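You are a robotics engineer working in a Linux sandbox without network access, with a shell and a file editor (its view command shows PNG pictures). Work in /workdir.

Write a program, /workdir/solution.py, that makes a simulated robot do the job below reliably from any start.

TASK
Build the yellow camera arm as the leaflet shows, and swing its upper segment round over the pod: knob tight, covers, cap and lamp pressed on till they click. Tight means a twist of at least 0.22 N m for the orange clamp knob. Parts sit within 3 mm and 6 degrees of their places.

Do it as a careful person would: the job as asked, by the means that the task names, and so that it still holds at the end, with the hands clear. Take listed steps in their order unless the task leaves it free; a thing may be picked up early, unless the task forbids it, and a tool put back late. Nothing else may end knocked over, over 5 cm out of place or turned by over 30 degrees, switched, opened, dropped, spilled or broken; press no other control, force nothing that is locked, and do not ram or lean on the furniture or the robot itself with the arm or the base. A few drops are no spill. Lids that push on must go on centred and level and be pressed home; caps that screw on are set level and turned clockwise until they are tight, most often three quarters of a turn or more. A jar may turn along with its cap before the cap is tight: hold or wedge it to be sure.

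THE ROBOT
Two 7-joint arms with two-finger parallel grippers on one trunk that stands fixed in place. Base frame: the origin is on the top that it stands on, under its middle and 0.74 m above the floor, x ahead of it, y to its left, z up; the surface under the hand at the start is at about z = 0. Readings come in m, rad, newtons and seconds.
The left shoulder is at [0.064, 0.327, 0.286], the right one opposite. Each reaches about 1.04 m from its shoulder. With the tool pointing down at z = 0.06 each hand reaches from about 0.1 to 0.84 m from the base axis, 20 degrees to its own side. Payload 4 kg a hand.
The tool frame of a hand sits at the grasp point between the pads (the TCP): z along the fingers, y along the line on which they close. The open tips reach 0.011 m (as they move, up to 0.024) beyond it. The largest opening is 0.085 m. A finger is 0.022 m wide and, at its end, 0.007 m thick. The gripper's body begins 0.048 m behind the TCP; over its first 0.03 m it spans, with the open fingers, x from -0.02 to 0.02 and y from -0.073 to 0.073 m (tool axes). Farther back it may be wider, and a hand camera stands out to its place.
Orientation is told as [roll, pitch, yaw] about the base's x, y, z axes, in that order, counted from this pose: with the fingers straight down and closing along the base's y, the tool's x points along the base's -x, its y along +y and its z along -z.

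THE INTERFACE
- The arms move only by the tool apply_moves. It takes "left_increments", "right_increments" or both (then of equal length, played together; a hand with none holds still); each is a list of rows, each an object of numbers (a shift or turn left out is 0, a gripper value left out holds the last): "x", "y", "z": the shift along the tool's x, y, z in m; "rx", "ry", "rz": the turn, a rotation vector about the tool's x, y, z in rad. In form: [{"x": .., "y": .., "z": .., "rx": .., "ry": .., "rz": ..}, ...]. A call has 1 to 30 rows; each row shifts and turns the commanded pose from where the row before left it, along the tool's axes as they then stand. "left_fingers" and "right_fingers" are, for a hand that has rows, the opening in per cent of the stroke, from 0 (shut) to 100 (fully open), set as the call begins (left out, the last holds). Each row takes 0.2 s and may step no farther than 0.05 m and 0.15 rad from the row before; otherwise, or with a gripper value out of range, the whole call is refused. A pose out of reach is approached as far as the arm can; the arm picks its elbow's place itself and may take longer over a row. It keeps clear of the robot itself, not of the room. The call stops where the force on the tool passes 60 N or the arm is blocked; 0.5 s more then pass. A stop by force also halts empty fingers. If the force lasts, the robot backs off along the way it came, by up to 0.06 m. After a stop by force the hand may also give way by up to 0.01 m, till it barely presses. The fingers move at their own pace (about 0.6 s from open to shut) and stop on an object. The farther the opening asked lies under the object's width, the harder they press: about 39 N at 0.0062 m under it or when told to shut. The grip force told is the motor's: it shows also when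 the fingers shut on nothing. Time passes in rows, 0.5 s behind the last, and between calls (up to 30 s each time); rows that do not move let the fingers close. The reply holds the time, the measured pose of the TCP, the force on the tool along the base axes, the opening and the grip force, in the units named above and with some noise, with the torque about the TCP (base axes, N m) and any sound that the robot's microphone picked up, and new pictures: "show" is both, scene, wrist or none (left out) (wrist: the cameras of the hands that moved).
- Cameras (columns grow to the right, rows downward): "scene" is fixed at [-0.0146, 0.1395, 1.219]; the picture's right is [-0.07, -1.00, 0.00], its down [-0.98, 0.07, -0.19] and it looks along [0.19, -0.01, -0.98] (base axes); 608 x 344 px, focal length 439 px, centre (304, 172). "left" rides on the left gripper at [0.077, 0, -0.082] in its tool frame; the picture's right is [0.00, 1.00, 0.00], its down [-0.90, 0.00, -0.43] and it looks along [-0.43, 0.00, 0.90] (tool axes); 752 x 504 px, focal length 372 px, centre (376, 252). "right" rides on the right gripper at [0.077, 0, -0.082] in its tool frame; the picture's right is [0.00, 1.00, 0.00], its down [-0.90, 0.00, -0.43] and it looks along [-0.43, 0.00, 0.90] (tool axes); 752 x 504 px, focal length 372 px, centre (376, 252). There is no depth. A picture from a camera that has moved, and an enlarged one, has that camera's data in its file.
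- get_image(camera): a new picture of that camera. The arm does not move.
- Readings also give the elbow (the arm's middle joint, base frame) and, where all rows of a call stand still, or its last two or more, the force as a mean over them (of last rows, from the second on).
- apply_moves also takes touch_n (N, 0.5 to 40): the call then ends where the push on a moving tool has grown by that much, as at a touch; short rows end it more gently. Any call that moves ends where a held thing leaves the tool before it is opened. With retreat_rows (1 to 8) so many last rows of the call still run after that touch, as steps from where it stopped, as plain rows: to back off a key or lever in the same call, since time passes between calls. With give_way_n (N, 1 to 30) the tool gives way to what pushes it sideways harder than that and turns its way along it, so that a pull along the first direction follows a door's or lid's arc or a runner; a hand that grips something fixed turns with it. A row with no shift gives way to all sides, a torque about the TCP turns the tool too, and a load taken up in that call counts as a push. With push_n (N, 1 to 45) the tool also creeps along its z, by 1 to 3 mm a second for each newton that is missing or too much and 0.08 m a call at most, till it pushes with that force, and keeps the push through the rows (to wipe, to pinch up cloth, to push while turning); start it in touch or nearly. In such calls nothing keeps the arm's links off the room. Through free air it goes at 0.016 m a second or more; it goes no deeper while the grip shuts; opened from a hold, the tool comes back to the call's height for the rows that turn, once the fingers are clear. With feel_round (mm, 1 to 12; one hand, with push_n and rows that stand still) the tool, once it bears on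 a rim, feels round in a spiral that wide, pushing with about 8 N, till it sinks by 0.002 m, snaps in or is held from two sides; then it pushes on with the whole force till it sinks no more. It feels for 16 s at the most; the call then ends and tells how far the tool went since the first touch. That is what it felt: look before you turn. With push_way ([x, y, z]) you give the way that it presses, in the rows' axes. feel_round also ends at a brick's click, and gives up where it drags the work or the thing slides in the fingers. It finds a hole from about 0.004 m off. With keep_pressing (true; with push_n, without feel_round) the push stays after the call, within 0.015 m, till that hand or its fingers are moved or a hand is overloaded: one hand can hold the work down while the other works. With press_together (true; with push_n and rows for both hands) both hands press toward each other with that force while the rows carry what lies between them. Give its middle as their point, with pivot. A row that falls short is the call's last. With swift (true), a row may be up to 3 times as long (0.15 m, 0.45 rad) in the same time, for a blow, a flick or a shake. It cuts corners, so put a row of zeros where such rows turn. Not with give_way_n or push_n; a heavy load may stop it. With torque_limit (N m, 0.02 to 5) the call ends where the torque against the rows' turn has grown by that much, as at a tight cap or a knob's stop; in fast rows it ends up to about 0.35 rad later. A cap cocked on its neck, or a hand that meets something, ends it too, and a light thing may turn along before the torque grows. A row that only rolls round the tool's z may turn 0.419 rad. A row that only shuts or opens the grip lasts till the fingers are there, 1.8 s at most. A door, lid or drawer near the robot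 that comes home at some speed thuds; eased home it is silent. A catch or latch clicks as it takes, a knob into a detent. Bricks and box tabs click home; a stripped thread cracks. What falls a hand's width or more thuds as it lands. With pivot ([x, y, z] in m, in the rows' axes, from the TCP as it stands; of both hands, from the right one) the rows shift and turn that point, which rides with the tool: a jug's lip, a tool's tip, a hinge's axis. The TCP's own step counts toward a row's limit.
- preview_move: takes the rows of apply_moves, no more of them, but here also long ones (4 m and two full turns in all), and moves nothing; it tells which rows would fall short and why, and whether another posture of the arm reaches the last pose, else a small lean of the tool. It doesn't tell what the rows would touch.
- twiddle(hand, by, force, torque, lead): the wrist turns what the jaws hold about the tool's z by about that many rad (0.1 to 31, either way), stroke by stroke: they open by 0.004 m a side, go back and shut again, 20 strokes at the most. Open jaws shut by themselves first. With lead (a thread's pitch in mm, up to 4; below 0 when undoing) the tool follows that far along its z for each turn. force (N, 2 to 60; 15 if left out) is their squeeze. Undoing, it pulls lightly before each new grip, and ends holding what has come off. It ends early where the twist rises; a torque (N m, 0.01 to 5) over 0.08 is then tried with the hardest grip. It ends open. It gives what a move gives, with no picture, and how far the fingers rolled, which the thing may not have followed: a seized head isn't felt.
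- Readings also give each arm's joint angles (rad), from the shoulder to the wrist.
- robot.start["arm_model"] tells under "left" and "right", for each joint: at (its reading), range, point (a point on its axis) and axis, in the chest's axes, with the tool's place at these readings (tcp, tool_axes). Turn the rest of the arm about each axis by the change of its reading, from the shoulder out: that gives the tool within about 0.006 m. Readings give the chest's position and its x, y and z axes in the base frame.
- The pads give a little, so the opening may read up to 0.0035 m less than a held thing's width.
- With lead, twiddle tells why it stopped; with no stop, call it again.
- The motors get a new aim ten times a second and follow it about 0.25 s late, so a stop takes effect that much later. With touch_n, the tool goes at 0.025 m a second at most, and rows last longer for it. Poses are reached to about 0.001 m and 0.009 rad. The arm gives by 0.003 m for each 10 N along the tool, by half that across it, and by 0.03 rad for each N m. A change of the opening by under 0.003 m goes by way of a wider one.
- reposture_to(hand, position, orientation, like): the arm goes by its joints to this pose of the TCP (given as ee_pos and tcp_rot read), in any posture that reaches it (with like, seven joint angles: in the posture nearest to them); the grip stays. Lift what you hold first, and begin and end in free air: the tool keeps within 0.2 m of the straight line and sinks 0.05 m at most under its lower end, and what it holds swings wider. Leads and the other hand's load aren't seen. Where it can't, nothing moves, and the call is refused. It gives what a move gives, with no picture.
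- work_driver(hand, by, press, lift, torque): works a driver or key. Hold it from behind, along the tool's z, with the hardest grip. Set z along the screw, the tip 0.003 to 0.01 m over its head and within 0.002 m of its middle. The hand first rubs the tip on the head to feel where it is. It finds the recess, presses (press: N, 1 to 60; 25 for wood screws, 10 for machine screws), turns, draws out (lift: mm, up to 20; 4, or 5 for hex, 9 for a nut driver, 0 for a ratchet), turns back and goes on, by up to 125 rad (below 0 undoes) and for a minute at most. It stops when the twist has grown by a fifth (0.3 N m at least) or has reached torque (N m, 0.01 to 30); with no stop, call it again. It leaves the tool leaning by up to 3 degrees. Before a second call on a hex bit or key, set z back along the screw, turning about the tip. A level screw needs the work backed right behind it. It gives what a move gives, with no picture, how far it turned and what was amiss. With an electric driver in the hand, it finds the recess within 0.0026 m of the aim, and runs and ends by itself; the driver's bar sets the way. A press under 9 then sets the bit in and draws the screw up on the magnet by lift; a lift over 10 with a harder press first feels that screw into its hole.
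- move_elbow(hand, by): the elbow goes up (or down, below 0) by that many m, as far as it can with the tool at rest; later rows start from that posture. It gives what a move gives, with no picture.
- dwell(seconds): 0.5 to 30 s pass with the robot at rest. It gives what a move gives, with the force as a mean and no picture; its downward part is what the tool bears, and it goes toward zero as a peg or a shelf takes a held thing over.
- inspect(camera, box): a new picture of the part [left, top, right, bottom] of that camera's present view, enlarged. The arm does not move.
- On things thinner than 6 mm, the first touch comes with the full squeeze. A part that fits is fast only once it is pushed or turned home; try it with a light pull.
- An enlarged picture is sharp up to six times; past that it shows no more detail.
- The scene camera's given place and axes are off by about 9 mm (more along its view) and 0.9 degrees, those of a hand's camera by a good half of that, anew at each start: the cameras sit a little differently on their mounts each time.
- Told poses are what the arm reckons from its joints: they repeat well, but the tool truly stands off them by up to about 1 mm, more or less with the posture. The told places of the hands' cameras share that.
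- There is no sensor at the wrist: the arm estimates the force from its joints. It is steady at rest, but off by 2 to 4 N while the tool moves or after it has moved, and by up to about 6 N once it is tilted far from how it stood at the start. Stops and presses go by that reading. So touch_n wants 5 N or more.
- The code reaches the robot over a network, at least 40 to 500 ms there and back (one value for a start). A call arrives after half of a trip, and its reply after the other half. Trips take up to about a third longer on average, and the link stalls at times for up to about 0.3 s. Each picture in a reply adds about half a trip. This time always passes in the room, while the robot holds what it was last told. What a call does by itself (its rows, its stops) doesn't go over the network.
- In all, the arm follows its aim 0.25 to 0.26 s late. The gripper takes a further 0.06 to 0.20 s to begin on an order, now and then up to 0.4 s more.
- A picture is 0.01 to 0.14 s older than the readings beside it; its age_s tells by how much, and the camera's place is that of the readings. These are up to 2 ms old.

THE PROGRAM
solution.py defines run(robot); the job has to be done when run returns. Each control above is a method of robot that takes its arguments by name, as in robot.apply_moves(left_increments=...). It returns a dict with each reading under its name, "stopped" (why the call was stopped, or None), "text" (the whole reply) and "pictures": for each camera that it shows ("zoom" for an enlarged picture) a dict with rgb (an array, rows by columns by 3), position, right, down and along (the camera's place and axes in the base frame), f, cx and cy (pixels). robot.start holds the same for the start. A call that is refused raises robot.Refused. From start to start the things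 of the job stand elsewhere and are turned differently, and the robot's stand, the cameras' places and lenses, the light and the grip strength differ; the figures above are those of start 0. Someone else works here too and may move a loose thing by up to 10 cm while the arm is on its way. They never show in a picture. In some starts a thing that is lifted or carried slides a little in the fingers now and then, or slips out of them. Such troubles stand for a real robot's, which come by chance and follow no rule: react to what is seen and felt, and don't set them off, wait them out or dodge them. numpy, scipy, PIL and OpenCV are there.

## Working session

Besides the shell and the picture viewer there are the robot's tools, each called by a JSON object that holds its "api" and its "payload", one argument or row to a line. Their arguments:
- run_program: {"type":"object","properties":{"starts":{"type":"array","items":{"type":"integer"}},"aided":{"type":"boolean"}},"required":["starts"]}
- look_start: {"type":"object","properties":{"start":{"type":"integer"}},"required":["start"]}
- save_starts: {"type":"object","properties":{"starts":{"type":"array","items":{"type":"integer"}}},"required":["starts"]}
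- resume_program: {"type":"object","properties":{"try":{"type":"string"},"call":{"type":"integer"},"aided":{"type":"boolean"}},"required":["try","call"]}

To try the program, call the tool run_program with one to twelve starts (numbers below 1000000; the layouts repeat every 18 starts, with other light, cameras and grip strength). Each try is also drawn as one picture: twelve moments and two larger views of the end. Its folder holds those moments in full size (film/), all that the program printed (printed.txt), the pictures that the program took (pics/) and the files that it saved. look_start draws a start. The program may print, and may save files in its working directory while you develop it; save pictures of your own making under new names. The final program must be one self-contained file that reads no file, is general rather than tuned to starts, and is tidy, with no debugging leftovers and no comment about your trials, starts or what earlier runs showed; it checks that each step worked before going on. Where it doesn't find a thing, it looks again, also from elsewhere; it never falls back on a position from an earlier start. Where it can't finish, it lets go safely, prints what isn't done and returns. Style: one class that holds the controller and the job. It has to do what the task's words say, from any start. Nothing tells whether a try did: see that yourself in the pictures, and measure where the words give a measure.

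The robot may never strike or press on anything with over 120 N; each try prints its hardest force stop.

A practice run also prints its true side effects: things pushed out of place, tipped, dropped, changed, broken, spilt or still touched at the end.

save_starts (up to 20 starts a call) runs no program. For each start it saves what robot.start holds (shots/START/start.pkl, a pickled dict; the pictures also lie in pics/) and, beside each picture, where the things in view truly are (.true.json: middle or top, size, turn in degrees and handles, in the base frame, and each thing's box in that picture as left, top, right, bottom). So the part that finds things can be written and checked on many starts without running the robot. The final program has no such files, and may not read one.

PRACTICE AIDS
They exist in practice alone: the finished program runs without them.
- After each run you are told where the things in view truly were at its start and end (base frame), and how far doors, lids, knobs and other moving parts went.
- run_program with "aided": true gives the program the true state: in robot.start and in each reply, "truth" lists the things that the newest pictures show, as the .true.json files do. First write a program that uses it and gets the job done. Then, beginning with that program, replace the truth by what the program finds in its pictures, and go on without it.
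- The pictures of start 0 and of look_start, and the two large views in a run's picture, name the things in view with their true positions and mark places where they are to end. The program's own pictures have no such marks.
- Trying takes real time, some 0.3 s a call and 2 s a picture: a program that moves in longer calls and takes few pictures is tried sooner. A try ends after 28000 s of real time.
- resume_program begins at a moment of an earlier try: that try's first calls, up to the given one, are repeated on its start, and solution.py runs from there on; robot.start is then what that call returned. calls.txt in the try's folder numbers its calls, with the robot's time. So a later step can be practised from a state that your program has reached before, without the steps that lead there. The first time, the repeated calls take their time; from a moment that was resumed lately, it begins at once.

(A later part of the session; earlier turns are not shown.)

View /workdir/runs/002_start1/pics/000_scene.png

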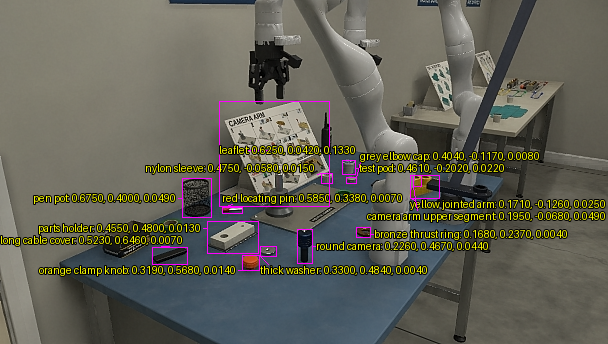

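```bash
cd /workdir; mkdir -p dev; cat > dev/overview.py <<'E'
import pickle, json, numpy as np
from PIL import Image
ims=[]
for s in range(18):
    st=pickle.load(open(f'shots/{s}/start.pkl','rb'))
    p=st['pictures']
    print(s, 'scene',np.round(p['scene']['position'],2), p['scene']['rgb'].shape, p['scene']['f'], 'L',p['left']['rgb'].shape,p['left']['f'],p['right']['f'], st['left_ee_pos'], st['right_ee_pos'], st['chest position'], st['left_tcp_rot'])
    ims.append(Image.fromarray(p['scene']['rgb']).resize((608,344)))
for k in range(2):
    W=Image.new('RGB',(608*3,344*3))
    for i in range(9): W.paste(ims[k*9+i],((i%3)*608,(i//3)*344))
    W.save(f'dev/ov{k}.png')
names={}
for s in range(18):
    for c in ['scene','left','right']:
        for t in json.load(open(f'shots/{s}/pics/000_{c}.true.json'))['things']:
            names.setdefault(t['name'],{})[s]=t
for n,d in names.items():
    print(n)
    for s,t in d.items(): print('   ',s,t['centre'],t['size'],t['yaw'],t['tilt'],t['foot_top_z'], {k:v for k,v in t.items() if k not in ('name','centre','size','yaw','tilt','foot_top_z','box')})
E
python3 dev/overview.py
```

```text
0 scene [-0.01  0.14  1.22] (344, 608, 3) 439.3 L (504, 752, 3) 372.5 372.5 [0.4406, 0.3185, 0.3599] [0.3683, -0.0758, 0.4154] [-0.0001, 0.0002, 0.286] [0.0, -0.002, 0.002]
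1 scene [-0.36  1.35  0.61] (344, 608, 3) 472.6 L (504, 752, 3) 372.5 372.5 [0.4159, 0.3495, 0.3827] [0.3735, -0.0414, 0.3561] [0.0002, -0.0, 0.2858] [-0.004, -0.002, 0.002]
2 scene [ 0.01 -0.93  0.4 ] (344, 608, 3) 445.8 L (504, 752, 3) 372.5 372.5 [0.3501, 0.1372, 0.3759] [0.3221, -0.1944, 0.4005] [-0.0001, -0.0002, 0.2859] [0.0, 0.0, 0.0]
3 scene [-0.09 -0.01  1.15] (344, 608, 3) 472.6 L (504, 752, 3) 372.5 372.5 [0.4584, 0.0287, 0.4056] [0.4491, -0.3056, 0.326] [0.0001, -0.0, 0.2857] [0.0, 0.0, 0.002]
4 scene [-0.53 -1.38  1.19] (344, 608, 3) 472.6 L (504, 752, 3) 372.5 372.5 [0.3545, 0.1262, 0.4128] [0.3447, -0.1513, 0.4071] [-0.0001, 0.0001, 0.2857] [0.0, 0.0, 0.0]
5 scene [-0.28  0.86  0.9 ] (344, 608, 3) 353.8 L (504, 752, 3) 372.5 372.5 [0.4243, 0.4928, 0.318] [0.3762, 0.0149, 0.366] [-0.0001, 0.0001, 0.2857] [0.0, -0.002, 0.0]
6 scene [ 0.05 -0.19  1.18] (344, 608, 3) 414.2 L (504, 752, 3) 372.5 372.5 [0.4578, -0.0408, 0.3778] [0.3716, -0.3963, 0.3265] [-0.0001, 0.0001, 0.2859] [0.0, 0.0, 0.0]
7 scene [-0.38 -1.05  0.93] (344, 608, 3) 472.6 L (504, 752, 3) 372.5 372.5 [0.4414, 0.1285, 0.3403] [0.3993, -0.2277, 0.3797] [-0.0001, 0.0, 0.2857] [0.0, 0.0, 0.0]
8 scene [-0.3   0.2   1.52] (344, 608, 3) 472.6 L (504, 752, 3) 372.5 372.5 [0.4359, 0.1466, 0.3214] [0.3289, -0.1836, 0.3999] [-0.0, -0.0, 0.2858] [0.0, 0.002, 0.004]
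9 scene [ 0.6  -0.92  0.84] (344, 608, 3) 343.3 L (504, 752, 3) 372.5 372.5 [0.5397, -0.0646, 0.3203] [0.3146, -0.443, 0.4084] [0.0001, -0.0001, 0.2858] [0.0, 0.0, 0.0]
10 scene [-0.21  0.28  1.51] (344, 608, 3) 472.6 L (504, 752, 3) 372.5 372.5 [0.3681, 0.2764, 0.3726] [0.3761, -0.028, 0.3382] [0.0001, -0.0, 0.2857] [0.0, 0.001, 0.002]
11 scene [-0.53  1.26  1.14] (344, 608, 3) 472.6 L (504, 752, 3) 372.5 372.5 [0.4311, 0.1601, 0.3222] [0.3333, -0.1746, 0.4137] [0.0001, 0.0, 0.286] [0.0, 0.002, 0.002]
12 scene [-0.74 -0.98  1.24] (344, 608, 3) 472.6 L (504, 752, 3) 372.5 372.5 [0.3359, 0.17, 0.404] [0.3671, -0.0818, 0.4038] [0.0001, 0.0, 0.2858] [0.0, -0.002, 0.002]
13 scene [ 0.1  -0.67  1.51] (344, 608, 3) 472.6 L (504, 752, 3) 372.5 372.5 [0.4587, -0.0321, 0.3827] [0.3637, -0.4756, 0.3896] [0.0001, -0.0001, 0.2858] [0.0, 0.0, 0.0]
14 scene [-0.28 -0.41  1.44] (344, 608, 3) 392.5 L (504, 752, 3) 372.5 372.5 [0.5402, -0.0612, 0.3299] [0.3933, -0.5698, 0.3476] [0.0001, 0.0002, 0.2859] [0.0, 0.0, 0.004]
15 scene [-0.29 -1.02  0.75] (344, 608, 3) 472.6 L (504, 752, 3) 372.5 372.5 [0.3794, 0.2602, 0.3631] [0.3719, -0.0583, 0.3283] [-0.0002, -0.0001, 0.2857] [-0.002, 0.0, 0.0]
16 scene [-0.87 -1.74  1.44] (344, 608, 3) 472.6 L (504, 752, 3) 372.5 372.5 [0.5418, -0.0362, 0.2908] [0.3472, -0.5225, 0.3511] [0.0, 0.0001, 0.2859] [0.0, 0.0, 0.0]
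17 scene [-0.11 -0.04  1.16] (344, 608, 3) 364.8 L (504, 752, 3) 372.5 372.5 [0.3823, 0.2548, 0.3759] [0.3674, -0.0843, 0.3755] [-0.0, 0.0001, 0.2858] [-0.002, 0.002, 0.0]
bronze thrust ring
    0 [0.153, 0.243, 0.004] [0.05, 0.05, 0.008] 167.0 0 [0.0, 0.008] {}
    1 [0.168, 0.237, 0.004] [0.05, 0.05, 0.008] 122.0 0 [0.0, 0.008] {}
    2 [0.226, 0.288, 0.004] [0.05, 0.05, 0.008] 101.0 0 [0.0, 0.008] {}
    3 [0.068, 0.103, 0.004] [0.05, 0.05, 0.008] -62.0 0 [0.0, 0.008] {}
    4 [0.118, 0.167, 0.004] [0.05, 0.05, 0.008] -52.0 0 [0.0, 0.008] {}
    5 [0.209, 0.704, 0.004] [0.05, 0.05, 0.008] -139.0 0 [0.0, 0.008] {}
    6 [0.116, 0.154, 0.004] [0.05, 0.05, 0.008] 79.0 0 [0.0, 0.008] {}
    7 [0.225, 0.232, 0.004] [0.05, 0.05, 0.008] 176.0 0 [0.0, 0.008] {}
    8 [0.247, 0.18, 0.004] [0.05, 0.05, 0.008] 87.0 0 [0.0, 0.008] {}
    9 [0.217, -0.227, 0.004] [0.05, 0.05, 0.008] 139.0 0 [0.0, 0.008] {}
    10 [0.316, 0.413, 0.004] [0.05, 0.05, 0.008] -158.0 0 [0.0, 0.008] {}
    11 [0.209, 0.093, 0.004] [0.05, 0.05, 0.008] 166.0 0 [0.0, 0.008] {}
    12 [0.181, 0.116, 0.004] [0.05, 0.05, 0.008] -70.0 0 [0.0, 0.008] {}
    13 [0.151, -0.293, 0.004] [0.05, 0.05, 0.008] 126.0 0 [0.0, 0.008] {}
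    14 [0.068, 0.168, 0.004] [0.05, 0.05, 0.008] -124.0 0 [0.0, 0.008] {}
    15 [0.252, 0.353, 0.004] [0.05, 0.05, 0.008] 7.0 0 [0.0, 0.008] {}
    16 [0.438, -0.047, 0.004] [0.05, 0.05, 0.008] 3.0 0 [0.0, 0.008] {}
    17 [0.191, 0.18, 0.004] [0.05, 0.05, 0.008] -23.0 0 [0.0, 0.008] {}
yellow jointed arm
    0 [0.322, -0.25, 0.025] [0.263, 0.051, 0.05] -63.0 0 [0.0, 0.05] {}
    1 [0.171, -0.126, 0.025] [0.263, 0.051, 0.05] 67.0 0 [0.0, 0.05] {}
    2 [0.263, -0.24, 0.025] [0.263, 0.051, 0.05] 14.0 0 [0.0, 0.05] {}
    3 [0.364, -0.259, 0.025] [0.263, 0.051, 0.05] -23.0 0 [0.0, 0.05] {}
    4 [0.259, -0.307, 0.025] [0.263, 0.051, 0.05] -93.0 0 [0.0, 0.05] {}
    5 [-0.17, -0.003, 0.025] [0.263, 0.051, 0.05] -80.0 0 [0.0, 0.05] {}
    6 [0.23, -0.319, 0.025] [0.263, 0.051, 0.05] 67.0 0 [0.0, 0.05] {}
    7 [0.237, -0.276, 0.025] [0.263, 0.051, 0.05] -99.0 0 [0.0, 0.05] {}
    8 [0.169, -0.094, 0.025] [0.263, 0.051, 0.05] 117.0 0 [0.0, 0.05] {}
    9 [0.506, -0.532, 0.025] [0.263, 0.051, 0.05] -52.0 0 [0.0, 0.05] {}
    10 [0.118, -0.059, 0.025] [0.263, 0.051, 0.05] 88.0 0 [0.0, 0.05] {}
    11 [0.136, -0.139, 0.025] [0.263, 0.051, 0.05] -78.0 0 [0.0, 0.05] {}
    12 [0.184, -0.236, 0.025] [0.263, 0.051, 0.05] 93.0 0 [0.0, 0.05] {}
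    13 [0.501, -0.577, 0.025] [0.263, 0.051, 0.05] 160.0 0 [0.0, 0.05] {}
    14 [0.169, -0.538, 0.025] [0.263, 0.051, 0.05] -86.0 0 [0.0, 0.05] {}
    15 [0.174, -0.123, 0.025] [0.263, 0.051, 0.05] 101.0 0 [0.0, 0.05] {}
    16 [0.044, -0.616, 0.025] [0.263, 0.051, 0.05] 68.0 0 [0.0, 0.05] {}
    17 [0.313, -0.419, 0.025] [0.263, 0.051, 0.05] 2.0 0 [0.0, 0.05] {}
red locating pin
    0 [0.341, 0.431, 0.007] [0.018, 0.018, 0.064] -141.0 84 [-0.006, 0.021] {}
    1 [0.585, 0.338, 0.007] [0.018, 0.018, 0.064] -4.0 84 [-0.006, 0.021] {}
    2 [0.393, 0.235, 0.008] [0.018, 0.018, 0.064] -102.0 88 [-0.003, 0.02] {}
    3 [0.256, -0.001, 0.007] [0.018, 0.018, 0.064] 172.0 84 [-0.006, 0.021] {}
    4 [0.328, 0.278, 0.007] [0.018, 0.018, 0.064] 119.0 84 [-0.006, 0.021] {}
    5 [0.294, 0.611, 0.007] [0.018, 0.018, 0.064] -8.0 84 [-0.006, 0.021] {}
    6 [0.495, 0.213, 0.009] [0.018, 0.018, 0.064] 83.0 89 [-0.002, 0.02] {}
    7 [0.305, 0.329, 0.007] [0.018, 0.018, 0.064] 161.0 84 [-0.006, 0.021] {}
    8 [0.334, 0.271, 0.007] [0.018, 0.018, 0.064] 85.0 84 [-0.006, 0.021] {}
    10 [0.232, 0.15, 0.007] [0.018, 0.018, 0.064] -63.0 84 [-0.006, 0.021] {}
    11 [0.563, 0.259, 0.007] [0.018, 0.018, 0.064] 149.0 84 [-0.006, 0.021] {}
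    12 [0.561, 0.283, 0.007] [0.018, 0.018, 0.064] 176.0 84 [-0.006, 0.021] {}
    13 [0.161, 0.021, 0.007] [0.018, 0.018, 0.064] -40.0 84 [-0.008, 0.023] {}
    14 [0.197, -0.091, 0.011] [0.018, 0.018, 0.064] -149.0 95 [-0.002, 0.023] {}
    15 [0.191, 0.606, 0.007] [0.018, 0.018, 0.064] 41.0 84 [-0.006, 0.021] {}
    17 [0.321, 0.376, 0.007] [0.018, 0.018, 0.064] -56.0 84 [-0.006, 0.021] {}
test pod
    0 [0.412, -0.449, 0.022] [0.05, 0.05, 0.045] -97.0 0 [0.0, 0.045] {}
    1 [0.461, -0.202, 0.022] [0.05, 0.05, 0.045] 131.0 0 [0.0, 0.045] {}
    2 [0.409, -0.388, 0.022] [0.05, 0.05, 0.045] 166.0 0 [0.0, 0.045] {}
    3 [0.362, -0.422, 0.022] [0.05, 0.05, 0.045] -157.0 0 [0.0, 0.045] {}
    4 [0.372, -0.42, 0.022] [0.05, 0.05, 0.045] 177.0 0 [0.0, 0.045] {}
    5 [0.23, -0.173, 0.022] [0.05, 0.05, 0.045] 153.0 0 [0.0, 0.045] {}
    6 [0.407, -0.468, 0.022] [0.05, 0.05, 0.045] 78.0 0 [0.0, 0.045] {}
    7 [0.476, -0.427, 0.022] [0.05, 0.05, 0.045] -8.0 0 [0.0, 0.045] {}
    8 [0.256, -0.327, 0.022] [0.05, 0.05, 0.045] -87.0 0 [0.0, 0.045] {}
    9 [0.695, -0.421, 0.022] [0.05, 0.05, 0.045] -54.0 0 [0.0, 0.045] {}
    10 [0.45, -0.372, 0.022] [0.05, 0.05, 0.045] 43.0 0 [0.0, 0.045] {}
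    11 [0.38, -0.229, 0.022] [0.05, 0.05, 0.045] 56.0 0 [0.0, 0.045] {}
    12 [0.552, -0.364, 0.022] [0.05, 0.05, 0.045] -114.0 0 [0.0, 0.045] {}
    13 [0.641, -0.523, 0.022] [0.05, 0.05, 0.045] 84.0 0 [0.0, 0.045] {}
    14 [0.316, -0.511, 0.022] [0.05, 0.05, 0.045] -121.0 0 [0.0, 0.045] {}
    15 [0.487, -0.344, 0.022] [0.05, 0.05, 0.045] -16.0 0 [0.0, 0.045] {}
    16 [0.32, -0.577, 0.022] [0.05, 0.05, 0.045] -176.0 0 [0.0, 0.045] {}
    17 [0.234, -0.336, 0.022] [0.05, 0.05, 0.045] 160.0 0 [0.0, 0.045] {}
thick washer
    0 [0.437, 0.51, 0.004] [0.037, 0.037, 0.008] -132.0 0 [0.0, 0.008] {}
    1 [0.33, 0.484, 0.004] [0.037, 0.037, 0.008] -96.0 0 [0.0, 0.008] {}
    2 [0.209, 0.392, 0.004] [0.037, 0.037, 0.008] 108.0 0 [0.0, 0.008] {}
    3 [0.183, 0.019, 0.004] [0.037, 0.037, 0.008] 140.0 0 [0.0, 0.008] {}
    4 [0.218, 0.097, 0.004] [0.037, 0.037, 0.008] -93.0 0 [0.0, 0.008] {}
    5 [-0.075, 0.577, 0.004] [0.037, 0.037, 0.008] 51.0 0 [0.0, 0.008] {}
    6 [0.561, 0.062, 0.004] [0.037, 0.037, 0.008] -99.0 0 [0.0, 0.008] {}
    7 [0.298, 0.244, 0.004] [0.037, 0.037, 0.008] -151.0 0 [0.0, 0.008] {}
    8 [0.237, 0.109, 0.004] [0.037, 0.037, 0.008] -38.0 0 [0.0, 0.008] {}
    10 [0.55, 0.356, 0.004] [0.037, 0.037, 0.008] -106.0 0 [0.0, 0.008] {}
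    11 [0.251, 0.259, 0.004] [0.037, 0.037, 0.008] 31.0 0 [0.0, 0.008] {}
    12 [0.296, 0.426, 0.004] [0.037, 0.037, 0.008] 82.0 0 [0.0, 0.008] {}
    13 [0.178, -0.183, 0.004] [0.037, 0.037, 0.008] -172.0 0 [0.0, 0.008] {}
    14 [0.042, -0.231, 0.004] [0.037, 0.037, 0.008] 21.0 0 [0.0, 0.008] {}
    15 [0.158, 0.264, 0.004] [0.037, 0.037, 0.008] 90.0 0 [0.0, 0.008] {}
    16 [0.186, 0.059, 0.004] [0.037, 0.037, 0.008] -47.0 0 [0.0, 0.008] {}
    17 [0.243, 0.439, 0.004] [0.037, 0.037, 0.008] 63.0 0 [0.0, 0.008] {}
nylon sleeve
    0 [0.086, -0.172, 0.015] [0.039, 0.039, 0.03] 97.0 0 [0.0, 0.03] {}
    1 [0.475, -0.058, 0.015] [0.039, 0.039, 0.03] -101.0 0 [0.0, 0.03] {}
    2 [0.198, -0.357, 0.015] [0.039, 0.039, 0.03] -97.0 0 [0.0, 0.03] {}
    3 [0.227, -0.116, 0.015] [0.039, 0.039, 0.03] 40.0 0 [0.0, 0.03] {}
    4 [0.492, -0.518, 0.015] [0.039, 0.039, 0.03] 76.0 0 [0.0, 0.03] {}
    5 [0.327, -0.155, 0.015] [0.039, 0.039, 0.03] -162.0 0 [0.0, 0.03] {}
    6 [0.179, -0.148, 0.015] [0.039, 0.039, 0.03] -162.0 0 [0.0, 0.03] {}
    7 [0.448, -0.352, 0.015] [0.039, 0.039, 0.03] -6.0 0 [0.0, 0.03] {}
    8 [0.458, -0.472, 0.015] [0.039, 0.039, 0.03] 118.0 0 [0.0, 0.03] {}
    9 [0.382, -0.366, 0.015] [0.039, 0.039, 0.03] -163.0 0 [0.0, 0.03] {}
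    10 [0.263, -0.03, 0.015] [0.039, 0.039, 0.03] 156.0 0 [0.0, 0.03] {}
    11 [0.245, -0.302, 0.015] [0.039, 0.039, 0.03] 71.0 0 [0.0, 0.03] {}
    12 [0.352, -0.169, 0.015] [0.039, 0.039, 0.03] 167.0 0 [0.0, 0.03] {}
    13 [0.266, -0.368, 0.015] [0.039, 0.039, 0.03] -65.0 0 [0.0, 0.03] {}
    14 [0.26, -0.621, 0.015] [0.039, 0.039, 0.03] 99.0 0 [0.0, 0.03] {}
    15 [0.375, -0.087, 0.015] [0.039, 0.039, 0.03] 19.0 0 [0.0, 0.03] {}
    16 [0.333, -0.478, 0.015] [0.039, 0.039, 0.03] 99.0 0 [0.0, 0.03] {}
    17 [0.134, 0.099, 0.015] [0.039, 0.039, 0.03] 67.0 0 [0.0, 0.03] {}
round camera
    0 [0.166, 0.317, 0.044] [0.038, 0.038, 0.088] 138.0 0 [0.0, 0.088] {}
    1 [0.226, 0.467, 0.044] [0.038, 0.038, 0.088] 69.0 0 [0.0, 0.088] {}
    2 [0.526, 0.369, 0.044] [0.038, 0.038, 0.088] 72.0 0 [0.0, 0.088] {}
    3 [0.285, 0.194, 0.044] [0.038, 0.038, 0.088] 75.0 0 [0.0, 0.088] {}
    4 [0.255, 0.351, 0.044] [0.038, 0.038, 0.088] 101.0 0 [0.0, 0.088] {}
    5 [0.341, 0.444, 0.044] [0.038, 0.038, 0.088] 152.0 0 [0.0, 0.088] {}
    6 [0.306, 0.115, 0.044] [0.038, 0.038, 0.088] 160.0 0 [0.0, 0.088] {}
    7 [0.33, 0.458, 0.044] [0.038, 0.038, 0.088] -170.0 0 [0.0, 0.088] {}
    8 [0.136, 0.252, 0.044] [0.038, 0.038, 0.088] -131.0 0 [0.0, 0.088] {}
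    9 [0.116, -0.053, 0.044] [0.038, 0.038, 0.088] -170.0 0 [0.0, 0.088] {}
    10 [0.579, 0.443, 0.044] [0.038, 0.038, 0.088] 132.0 0 [0.0, 0.088] {}
    11 [0.249, 0.325, 0.044] [0.038, 0.038, 0.088] -155.0 0 [0.0, 0.088] {}
    12 [0.336, 0.342, 0.044] [0.038, 0.038, 0.088] -63.0 0 [0.0, 0.088] {}
    13 [0.284, 0.126, 0.044] [0.038, 0.038, 0.088] -32.0 0 [0.0, 0.088] {}
    14 [0.268, 0.055, 0.044] [0.038, 0.038, 0.088] 101.0 0 [0.0, 0.088] {}
    15 [0.317, 0.33, 0.027] [0.038, 0.038, 0.088] 1.0 90 [0.004, 0.049] {}
    16 [0.478, 0.042, 0.044] [0.038, 0.038, 0.088] -3.0 0 [0.0, 0.088] {}
    17 [0.494, 0.518, 0.044] [0.038, 0.038, 0.088] 121.0 0 [0.0, 0.088] {}
orange clamp knob
    0 [0.251, 0.262, 0.014] [0.039, 0.039, 0.027] 94.0 0 [0.0, 0.027] {}
    1 [0.319, 0.568, 0.014] [0.039, 0.039, 0.027] 146.0 0 [0.0, 0.027] {}
    2 [0.408, 0.482, 0.014] [0.039, 0.039, 0.027] -127.0 0 [0.0, 0.027] {}
    3 [0.098, 0.206, 0.014] [0.039, 0.039, 0.027] -105.0 0 [0.0, 0.027] {}
    4 [0.285, 0.164, 0.014] [0.039, 0.039, 0.027] 84.0 0 [0.0, 0.027] {}
    5 [0.023, 0.184, 0.014] [0.039, 0.039, 0.027] -121.0 0 [0.0, 0.027] {}
    6 [0.203, 0.085, 0.014] [0.039, 0.039, 0.027] -21.0 0 [0.0, 0.027] {}
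    8 [0.331, 0.384, 0.014] [0.039, 0.039, 0.027] -41.0 0 [0.0, 0.027] {}
    9 [0.148, 0.06, 0.014] [0.039, 0.039, 0.027] 141.0 0 [0.0, 0.027] {}
    10 [0.27, 0.651, 0.014] [0.039, 0.039, 0.027] -86.0 0 [0.0, 0.027] {}
    11 [0.232, 0.185, 0.014] [0.039, 0.039, 0.027] -168.0 0 [0.0, 0.027] {}
    12 [0.279, 0.074, 0.014] [0.039, 0.039, 0.027] 122.0 0 [0.0, 0.027] {}
    13 [-0.014, 0.173, 0.014] [0.039, 0.039, 0.027] -69.0 0 [0.0, 0.027] {}
    14 [0.107, -0.168, 0.014] [0.039, 0.039, 0.027] -12.0 0 [0.0, 0.027] {}
    15 [0.253, 0.136, 0.014] [0.039, 0.039, 0.027] 11.0 0 [0.0, 0.027] {}
    16 [0.094, -0.177, 0.014] [0.039, 0.039, 0.027] 113.0 0 [0.0, 0.027] {}
long cable cover
    0 [0.267, 0.521, 0.007] [0.086, 0.026, 0.013] -76.0 0 [0.0, 0.013] {}
    1 [0.523, 0.646, 0.007] [0.086, 0.026, 0.013] -105.0 0 [0.0, 0.013] {}
    2 [0.177, 0.119, 0.007] [0.086, 0.026, 0.013] 11.0 0 [0.0, 0.013] {}
    3 [0.206, 0.276, 0.007] [0.086, 0.026, 0.013] -76.0 0 [0.0, 0.013] {}
    4 [0.294, 0.461, 0.007] [0.086, 0.026, 0.013] -18.0 0 [0.0, 0.013] {}
    5 [-0.008, 0.456, 0.007] [0.086, 0.026, 0.013] 139.0 0 [0.0, 0.013] {}
    6 [0.403, 0.351, 0.007] [0.086, 0.026, 0.013] 3.0 0 [0.0, 0.013] {}
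    7 [0.259, 0.09, 0.007] [0.086, 0.026, 0.013] 86.0 0 [0.0, 0.013] {}
    8 [0.268, 0.527, 0.007] [0.086, 0.026, 0.013] 2.0 0 [0.0, 0.013] {}
    9 [0.03, -0.124, 0.007] [0.086, 0.026, 0.013] -178.0 0 [0.0, 0.013] {}
    10 [0.232, 0.311, 0.007] [0.086, 0.026, 0.013] -86.0 0 [0.0, 0.013] {}
    11 [0.557, 0.433, 0.007] [0.086, 0.026, 0.013] 124.0 0 [0.0, 0.013] {}
    12 [0.175, 0.415, 0.007] [0.086, 0.026, 0.013] 92.0 0 [0.0, 0.013] {}
    13 [-0.005, -0.162, 0.007] [0.086, 0.026, 0.013] 4.0 0 [0.0, 0.013] {}
    14 [0.003, -0.102, 0.007] [0.086, 0.026, 0.013] -83.0 0 [0.0, 0.013] {}
    15 [0.443, 0.545, 0.007] [0.086, 0.026, 0.013] -83.0 0 [0.0, 0.013] {}
    16 [0.22, 0.215, 0.007] [0.086, 0.026, 0.013] -31.0 0 [0.0, 0.013] {}
    17 [0.187, 0.27, 0.007] [0.086, 0.026, 0.013] 153.0 0 [0.0, 0.013] {}
short cable cover
    0 [0.205, 0.036, 0.007] [0.062, 0.026, 0.013] -1.0 0 [0.0, 0.013] {}
    1 [0.305, -0.13, 0.007] [0.062, 0.026, 0.013] -85.0 0 [0.0, 0.013] {}
    2 [0.506, -0.401, 0.007] [0.062, 0.026, 0.013] 42.0 0 [0.0, 0.013] {}
    3 [0.163, -0.231, 0.007] [0.062, 0.026, 0.013] 31.0 0 [0.0, 0.013] {}
    4 [0.348, -0.245, 0.007] [0.062, 0.026, 0.013] -27.0 0 [0.0, 0.013] {}
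    5 [0.139, 0.001, 0.007] [0.062, 0.026, 0.013] 130.0 0 [0.0, 0.013] {}
    6 [0.269, -0.564, 0.007] [0.062, 0.026, 0.013] -162.0 0 [0.0, 0.013] {}
    7 [0.353, -0.499, 0.007] [0.062, 0.026, 0.013] 64.0 0 [0.0, 0.013] {}
    8 [0.355, -0.392, 0.007] [0.062, 0.026, 0.013] -166.0 0 [0.0, 0.013] {}
    9 [0.731, -0.348, 0.007] [0.062, 0.026, 0.013] -175.0 0 [0.0, 0.013] {}
    10 [0.221, -0.155, 0.007] [0.062, 0.026, 0.013] -169.0 0 [0.0, 0.013] {}
    11 [0.359, -0.416, 0.007] [0.062, 0.026, 0.013] -132.0 0 [0.0, 0.013] {}
    12 [0.184, -0.021, 0.007] [0.062, 0.026, 0.013] -14.0 0 [0.0, 0.013] {}
    13 [0.743, -0.353, 0.007] [0.062, 0.026, 0.013] 128.0 0 [0.0, 0.013] {}
    14 [-0.001, -0.478, 0.007] [0.062, 0.026, 0.013] 57.0 0 [0.0, 0.013] {}
    15 [0.337, -0.162, 0.007] [0.062, 0.026, 0.013] 28.0 0 [0.0, 0.013] {}
    16 [0.203, -0.574, 0.007] [0.062, 0.026, 0.013] -55.0 0 [0.0, 0.013] {}
    17 [0.416, -0.275, 0.007] [0.062, 0.026, 0.013] 39.0 0 [0.0, 0.013] {}
grey elbow cap
    0 [0.253, 0.099, 0.008] [0.036, 0.036, 0.015] -119.0 0 [0.0, 0.015] {}
    1 [0.404, -0.117, 0.008] [0.036, 0.036, 0.015] -117.0 0 [0.0, 0.015] {}
    2 [0.165, -0.102, 0.008] [0.036, 0.036, 0.015] 95.0 0 [0.0, 0.015] {}
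    3 [0.522, -0.4, 0.008] [0.036, 0.036, 0.015] -69.0 0 [0.0, 0.015] {}
    4 [0.24, -0.13, 0.008] [0.036, 0.036, 0.015] 169.0 0 [0.0, 0.015] {}
    6 [0.189, -0.519, 0.008] [0.036, 0.036, 0.015] -91.0 0 [0.0, 0.015] {}
    7 [0.479, -0.528, 0.008] [0.036, 0.036, 0.015] -92.0 0 [0.0, 0.015] {}
    8 [0.456, -0.274, 0.008] [0.036, 0.036, 0.015] 66.0 0 [0.0, 0.015] {}
    9 [0.371, -0.283, 0.008] [0.036, 0.036, 0.015] 156.0 0 [0.0, 0.015] {}
    10 [0.38, -0.125, 0.008] [0.036, 0.036, 0.015] 150.0 0 [0.0, 0.015] {}
    11 [0.346, -0.336, 0.008] [0.036, 0.036, 0.015] -34.0 0 [0.0, 0.015] {}
    12 [0.289, -0.351, 0.008] [0.036, 0.036, 0.015] -82.0 0 [0.0, 0.015] {}
    13 [0.485, -0.39, 0.008] [0.036, 0.036, 0.015] 79.0 0 [0.0, 0.015] {}
    14 [0.385, -0.609, 0.008] [0.036, 0.036, 0.015] -73.0 0 [0.0, 0.015] {}
    16 [0.049, -0.445, 0.008] [0.036, 0.036, 0.015] -84.0 0 [0.0, 0.015] {}
    17 [0.285, -0.239, 0.008] [0.036, 0.036, 0.015] -132.0 0 [0.0, 0.015] {}
green signal lamp
    0 [0.191, -0.121, 0.013] [0.024, 0.024, 0.026] 177.0 0 [0.0, 0.026] {}
    2 [0.283, -0.367, 0.013] [0.024, 0.024, 0.026] 113.0 0 [0.0, 0.026] {}
    3 [0.292, -0.41, 0.013] [0.024, 0.024, 0.026] 51.0 0 [0.0, 0.026] {}
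    4 [0.179, -0.207, 0.013] [0.024, 0.024, 0.026] -122.0 0 [0.0, 0.026] {}
    5 [-0.058, 0.166, 0.013] [0.024, 0.024, 0.026] -165.0 0 [0.0, 0.026] {}
    6 [0.371, -0.345, 0.013] [0.024, 0.024, 0.026] -59.0 0 [0.0, 0.026] {}
    7 [0.321, -0.226, 0.013] [0.024, 0.024, 0.026] -166.0 0 [0.0, 0.026] {}
    8 [0.465, -0.335, 0.013] [0.024, 0.024, 0.026] -145.0 0 [0.0, 0.026] {}
    9 [0.431, -0.324, 0.013] [0.024, 0.024, 0.026] 36.0 0 [0.0, 0.026] {}
    10 [0.489, -0.196, 0.013] [0.024, 0.024, 0.026] 54.0 0 [0.0, 0.026] {}
    11 [0.251, -0.148, 0.013] [0.024, 0.024, 0.026] -108.0 0 [0.0, 0.026] {}
    12 [0.385, -0.262, 0.013] [0.024, 0.024, 0.026] -3.0 0 [0.0, 0.026] {}
    13 [0.54, -0.351, 0.013] [0.024, 0.024, 0.026] -42.0 0 [0.0, 0.026] {}
    14 [0.149, -0.239, 0.013] [0.024, 0.024, 0.026] 124.0 0 [0.0, 0.026] {}
    15 [0.426, -0.237, 0.013] [0.024, 0.024, 0.026] 18.0 0 [0.0, 0.026] {}
    16 [0.368, -0.423, 0.013] [0.024, 0.024, 0.026] 57.0 0 [0.0, 0.026] {}
    17 [0.214, -0.006, 0.013] [0.024, 0.024, 0.026] 6.0 0 [0.0, 0.026] {}
parts holder
    0 [0.455, 0.38, 0.013] [0.136, 0.068, 0.026] -90.0 0 [0.0, 0.026] {}
    1 [0.455, 0.48, 0.013] [0.136, 0.068, 0.026] -90.0 0 [0.0, 0.026] {}
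    2 [0.431, 0.303, 0.013] [0.136, 0.068, 0.026] -88.0 0 [0.0, 0.026] {}
    5 [0.205, 0.53, 0.013] [0.136, 0.068, 0.026] -90.0 0 [0.0, 0.026] {}
    6 [0.433, 0.191, 0.013] [0.136, 0.068, 0.026] -99.0 0 [0.0, 0.026] {}
    7 [0.455, 0.28, 0.013] [0.136, 0.068, 0.026] -90.0 0 [0.0, 0.026] {}
    8 [0.455, 0.38, 0.013] [0.136, 0.068, 0.026] -90.0 0 [0.0, 0.026] {}
    10 [0.455, 0.48, 0.013] [0.136, 0.068, 0.026] -90.0 0 [0.0, 0.026] {}
    11 [0.455, 0.33, 0.013] [0.136, 0.068, 0.026] -90.0 0 [0.0, 0.026] {}
    15 [0.352, 0.468, 0.013] [0.136, 0.068, 0.026] -89.0 0 [0.0, 0.026] {}
    17 [0.405, 0.43, 0.013] [0.136, 0.068, 0.026] -90.0 0 [0.0, 0.026] {}
pen pot
    0 [0.675, 0.3, 0.049] [0.08, 0.08, 0.098] -90.0 0 [0.0, 0.098] {}
    1 [0.675, 0.4, 0.049] [0.08, 0.08, 0.098] -90.0 0 [0.0, 0.098] {}
    2 [0.625, 0.25, 0.049] [0.08, 0.08, 0.098] -90.0 0 [0.0, 0.098] {}
    5 [0.425, 0.45, 0.049] [0.08, 0.08, 0.098] -90.0 0 [0.0, 0.098] {}
    6 [0.675, 0.1, 0.049] [0.08, 0.08, 0.098] -90.0 0 [0.0, 0.098] {}
    7 [0.675, 0.2, 0.049] [0.08, 0.08, 0.098] -90.0 0 [0.0, 0.098] {}
    8 [0.675, 0.3, 0.049] [0.08, 0.08, 0.098] -90.0 0 [0.0, 0.098] {}
    11 [0.675, 0.25, 0.049] [0.08, 0.08, 0.098] -90.0 0 [0.0, 0.098] {}
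    13 [0.407, 0.194, 0.049] [0.08, 0.08, 0.098] -45.0 0 [0.0, 0.098] {}
    14 [0.575, 0.0, 0.049] [0.08, 0.08, 0.098] -90.0 0 [0.0, 0.098] {}
    16 [0.575, 0.0, 0.049] [0.08, 0.08, 0.098] -90.0 0 [0.0, 0.098] {}
    17 [0.625, 0.35, 0.049] [0.08, 0.08, 0.098] -90.0 0 [0.0, 0.098] {}
leaflet
    0 [0.624, -0.045, 0.133] [0.42, 0.193, 0.265] -90.0 0 [0.0, 0.265] {}
    1 [0.625, 0.042, 0.133] [0.42, 0.193, 0.265] -90.0 0 [0.0, 0.265] {}
    2 [0.574, -0.095, 0.133] [0.42, 0.193, 0.265] -90.0 0 [0.0, 0.265] {}
    3 [0.624, -0.13, 0.133] [0.42, 0.193, 0.265] -89.0 0 [0.0, 0.265] {}
    4 [0.618, -0.069, 0.133] [0.42, 0.193, 0.265] -92.0 0 [0.0, 0.265] {}
    5 [0.374, 0.105, 0.133] [0.42, 0.193, 0.265] -90.0 0 [0.0, 0.265] {}
    6 [0.624, -0.245, 0.133] [0.42, 0.193, 0.265] -90.0 0 [0.0, 0.265] {}
    7 [0.624, -0.145, 0.133] [0.42, 0.193, 0.265] -90.0 0 [0.0, 0.265] {}
    8 [0.619, -0.029, 0.133] [0.42, 0.193, 0.265] -90.0 0 [0.0, 0.265] {}
    9 [0.614, -0.015, 0.133] [0.42, 0.193, 0.265] -45.0 0 [0.0, 0.265] {}
    10 [0.617, 0.056, 0.133] [0.42, 0.193, 0.265] -89.0 0 [0.0, 0.265] {}
    11 [0.616, -0.046, 0.133] [0.42, 0.193, 0.265] -92.0 0 [0.0, 0.265] {}
    12 [0.617, -0.011, 0.133] [0.42, 0.193, 0.265] -90.0 0 [0.0, 0.265] {}
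    13 [0.574, -0.053, 0.133] [0.42, 0.193, 0.265] -47.0 0 [0.0, 0.265] {}
    14 [0.526, -0.359, 0.133] [0.42, 0.193, 0.265] -89.0 0 [0.0, 0.265] {}
    15 [0.617, 0.044, 0.133] [0.42, 0.193, 0.265] -90.0 0 [0.0, 0.265] {}
    16 [0.522, -0.313, 0.133] [0.42, 0.193, 0.265] -91.0 0 [0.0, 0.265] {}
    17 [0.575, -0.013, 0.133] [0.42, 0.193, 0.265] -90.0 0 [0.0, 0.265] {}
insulating tape
    0 [0.65, 0.43, 0.01] [0.062, 0.062, 0.019] -90.0 0 [0.0, 0.019] {}
    5 [0.4, 0.58, 0.01] [0.062, 0.062, 0.019] -90.0 0 [0.0, 0.019] {}
    7 [0.65, 0.33, 0.01] [0.062, 0.062, 0.019] -90.0 0 [0.0, 0.019] {}
    14 [0.55, 0.13, 0.01] [0.062, 0.062, 0.019] -90.0 0 [0.0, 0.019] {}
    16 [0.55, 0.13, 0.01] [0.062, 0.062, 0.019] -90.0 0 [0.0, 0.019] {}
camera arm upper segmentTraceback (most recent call last):
  File "/workdir/dev/overview.py", line 20, in <module>
    for s,t in d.items(): print('   ',s,t['centre'],t['size'],t['yaw'],t['tilt'],t['foot_top_z'], {k:v for k,v in t.items() if k not in ('name','centre','size','yaw','tilt','foot_top_z','box')})
                                                    ~^^^^^^^^
KeyError: 'size'
```

View /workdir/dev/ov0.png

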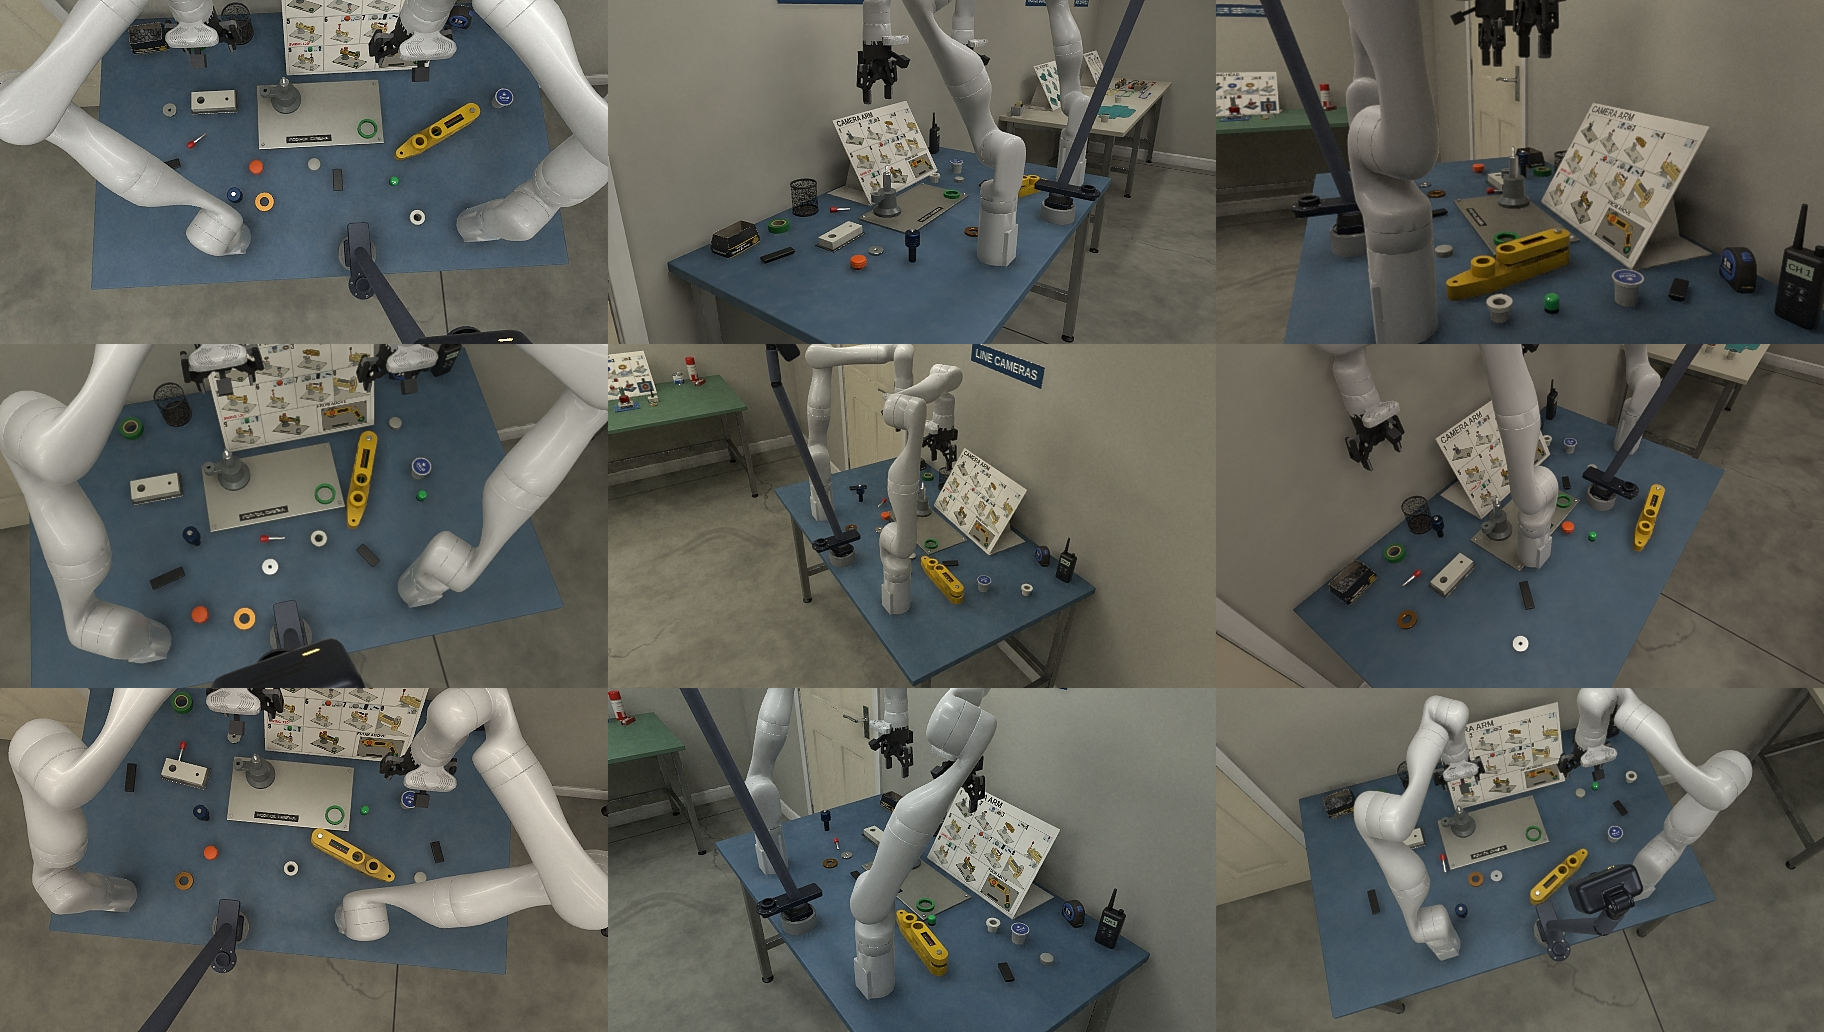

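View /workdir/dev/ov1.png

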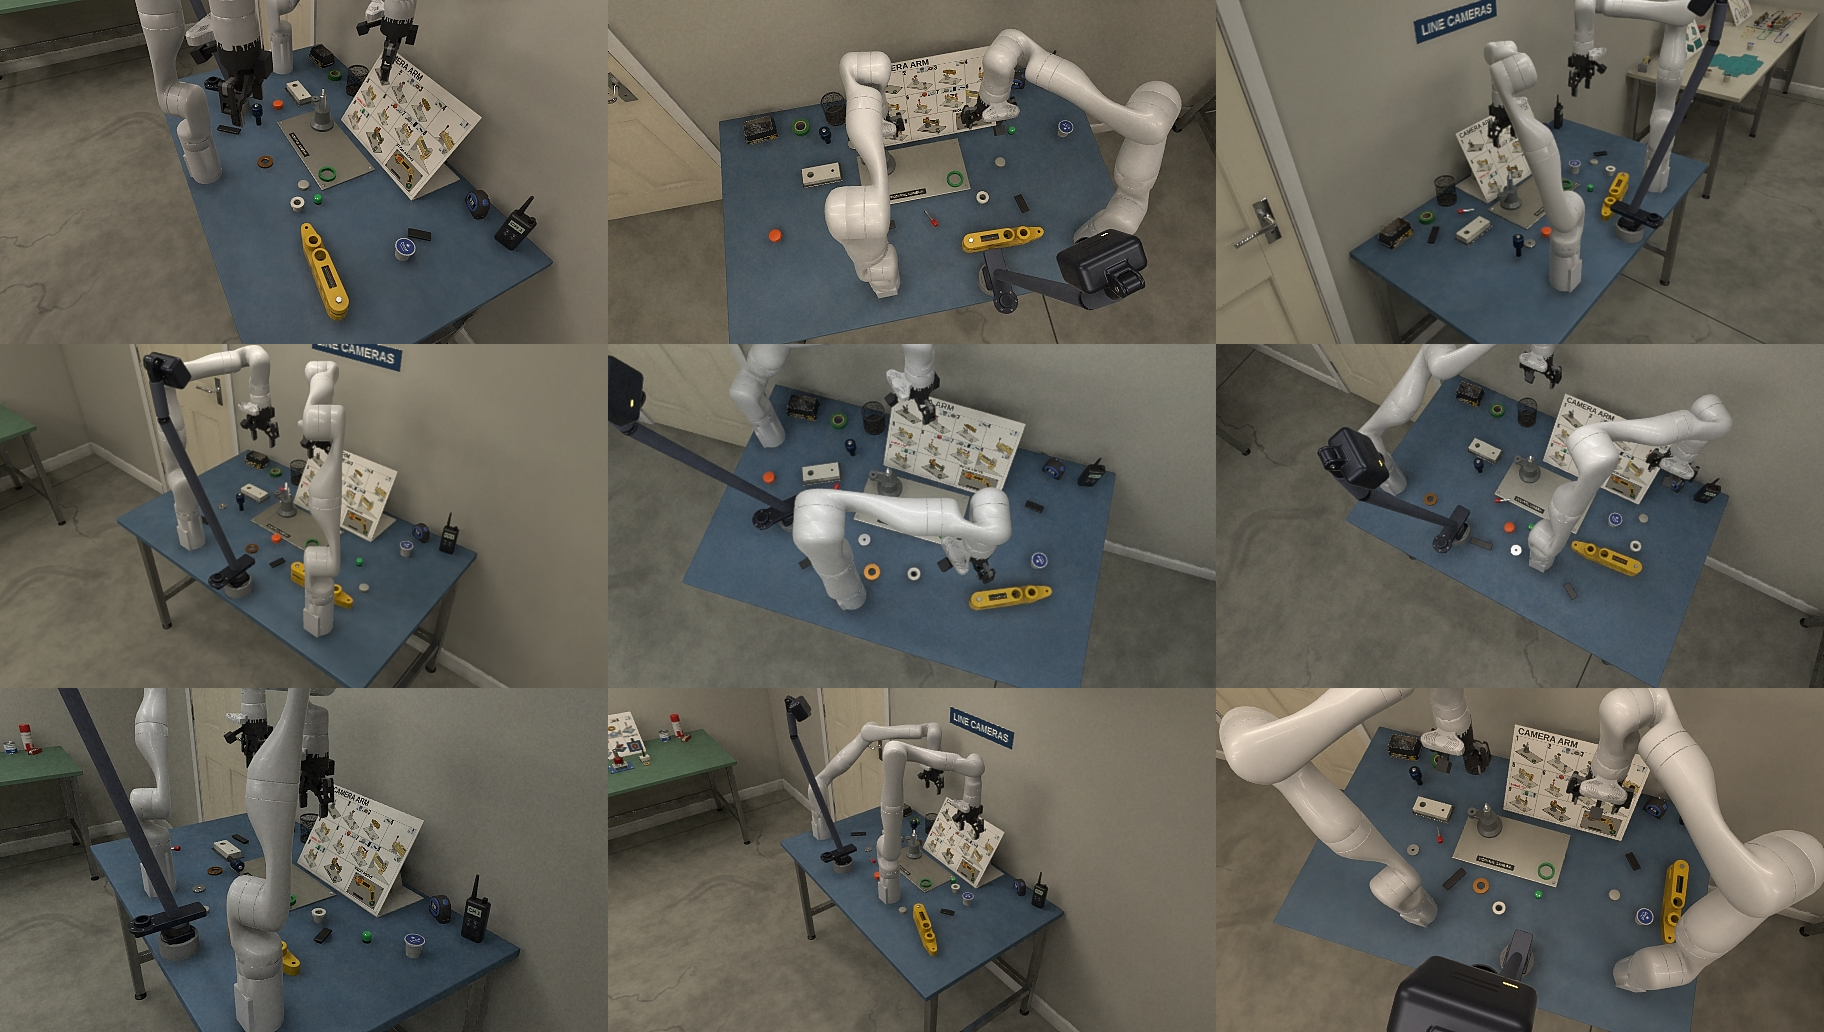

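```bash
cd /workdir; python3 - <<'E'
import json
names={}
for s in range(18):
    for c in ['scene','left','right']:
        for t in json.load(open(f'shots/{s}/pics/000_{c}.true.json'))['things']:
            names.setdefault(t['name'],{})[s]=t
print(list(names))
for n in list(names)[16:]:
    print(n)
    for s,t in list(names[n].items())[:4]: print('  ',s,t)
E
python3 -c "import numpy,scipy,cv2,PIL;print(numpy.__version__,scipy.__version__,cv2.__version__,PIL.__version__)"; python3 -c "import matplotlib"; python3 -c "import mujoco"; python3 -c "import torch"; python3 -c "import sklearn"; which gcc g++
```

```text
['bronze thrust ring', 'yellow jointed arm', 'red locating pin', 'test pod', 'thick washer', 'nylon sleeve', 'round camera', 'orange clamp knob', 'long cable cover', 'short cable cover', 'grey elbow cap', 'green signal lamp', 'parts holder', 'pen pot', 'leaflet', 'insulating tape', 'camera arm upper segment', 'tape measure', 'two-way radio', 'box of wood screws']
camera arm upper segment
   1 {'name': 'camera arm upper segment', 'centre': [0.195, -0.068, 0.049], 'handles': [[0.18, -0.105, 0.049]], 'moves': 'turns', 'axis': [0.0, 0.0, 1.0], 'pivot': [0.213, -0.027, 0.038], 'now': 0.0, 'shut_open': [0.0, 120.0], 'box': [385, 0, 403, 2]}
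   2 {'name': 'camera arm upper segment', 'centre': [0.324, -0.225, 0.049], 'handles': [[0.285, -0.235, 0.049]], 'moves': 'turns', 'axis': [0.0, 0.0, 1.0], 'pivot': [0.367, -0.214, 0.038], 'now': 0.0, 'shut_open': [0.0, 120.0], 'box': [305, 51, 378, 204]}
   3 {'name': 'camera arm upper segment', 'centre': [0.422, -0.284, 0.049], 'handles': [[0.384, -0.268, 0.049]], 'moves': 'turns', 'axis': [0.0, 0.0, 1.0], 'pivot': [0.463, -0.301, 0.038], 'now': 0.0, 'shut_open': [0.0, 120.0], 'box': [351, 13, 457, 199]}
   4 {'name': 'camera arm upper segment', 'centre': [0.256, -0.37, 0.049], 'handles': [[0.258, -0.329, 0.049]], 'moves': 'turns', 'axis': [0.0, 0.0, 1.0], 'pivot': [0.254, -0.414, 0.038], 'now': 0.0, 'shut_open': [0.0, 120.0], 'box': [106, 39, 267, 92]}
tape measure
   3 {'name': 'tape measure', 'centre': [0.675, -0.46, 0.033], 'size': [0.072, 0.032, 0.067], 'yaw': -110.0, 'tilt': 1, 'foot_top_z': [0.0, 0.067], 'box': [223, 310, 285, 370]}
two-way radio
   3 {'name': 'two-way radio', 'centre': [0.67, -0.58, 0.093], 'size': [0.058, 0.034, 0.185], 'yaw': -78.0, 'tilt': 0, 'foot_top_z': [0.0, 0.185], 'box': [81, 311, 183, 405]}
box of wood screws
   5 {'name': 'box of wood screws', 'centre': [0.41, 0.72, 0.026], 'size': [0.112, 0.072, 0.052], 'yaw': -84.0, 'tilt': 0, 'foot_top_z': [0.0, 0.052]}
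   16 {'name': 'box of wood screws', 'centre': [0.56, 0.27, 0.026], 'size': [0.112, 0.072, 0.052], 'yaw': -84.0, 'tilt': 0, 'foot_top_z': [0.0, 0.052]}
2.3.5 1.16.1 4.12.0 12.3.0Traceback (most recent call last):
  File "<string>", line 1, in <module>
    import matplotlib
ModuleNotFoundError: No module named 'matplotlib'
Traceback (most recent call last):
  File "<string>", line 1, in <module>
    import torch
ModuleNotFoundError: No module named 'torch'
Traceback (most recent call last):
  File "<string>", line 1, in <module>
    import sklearn
ModuleNotFoundError: No module named 'sklearn'
which: no gcc in (/usr/local/sbin:/usr/local/bin:/usr/sbin:/usr/bin:/sbin:/bin)
which: no g++ in (/usr/local/sbin:/usr/local/bin:/usr/sbin:/usr/bin:/sbin:/bin)
```

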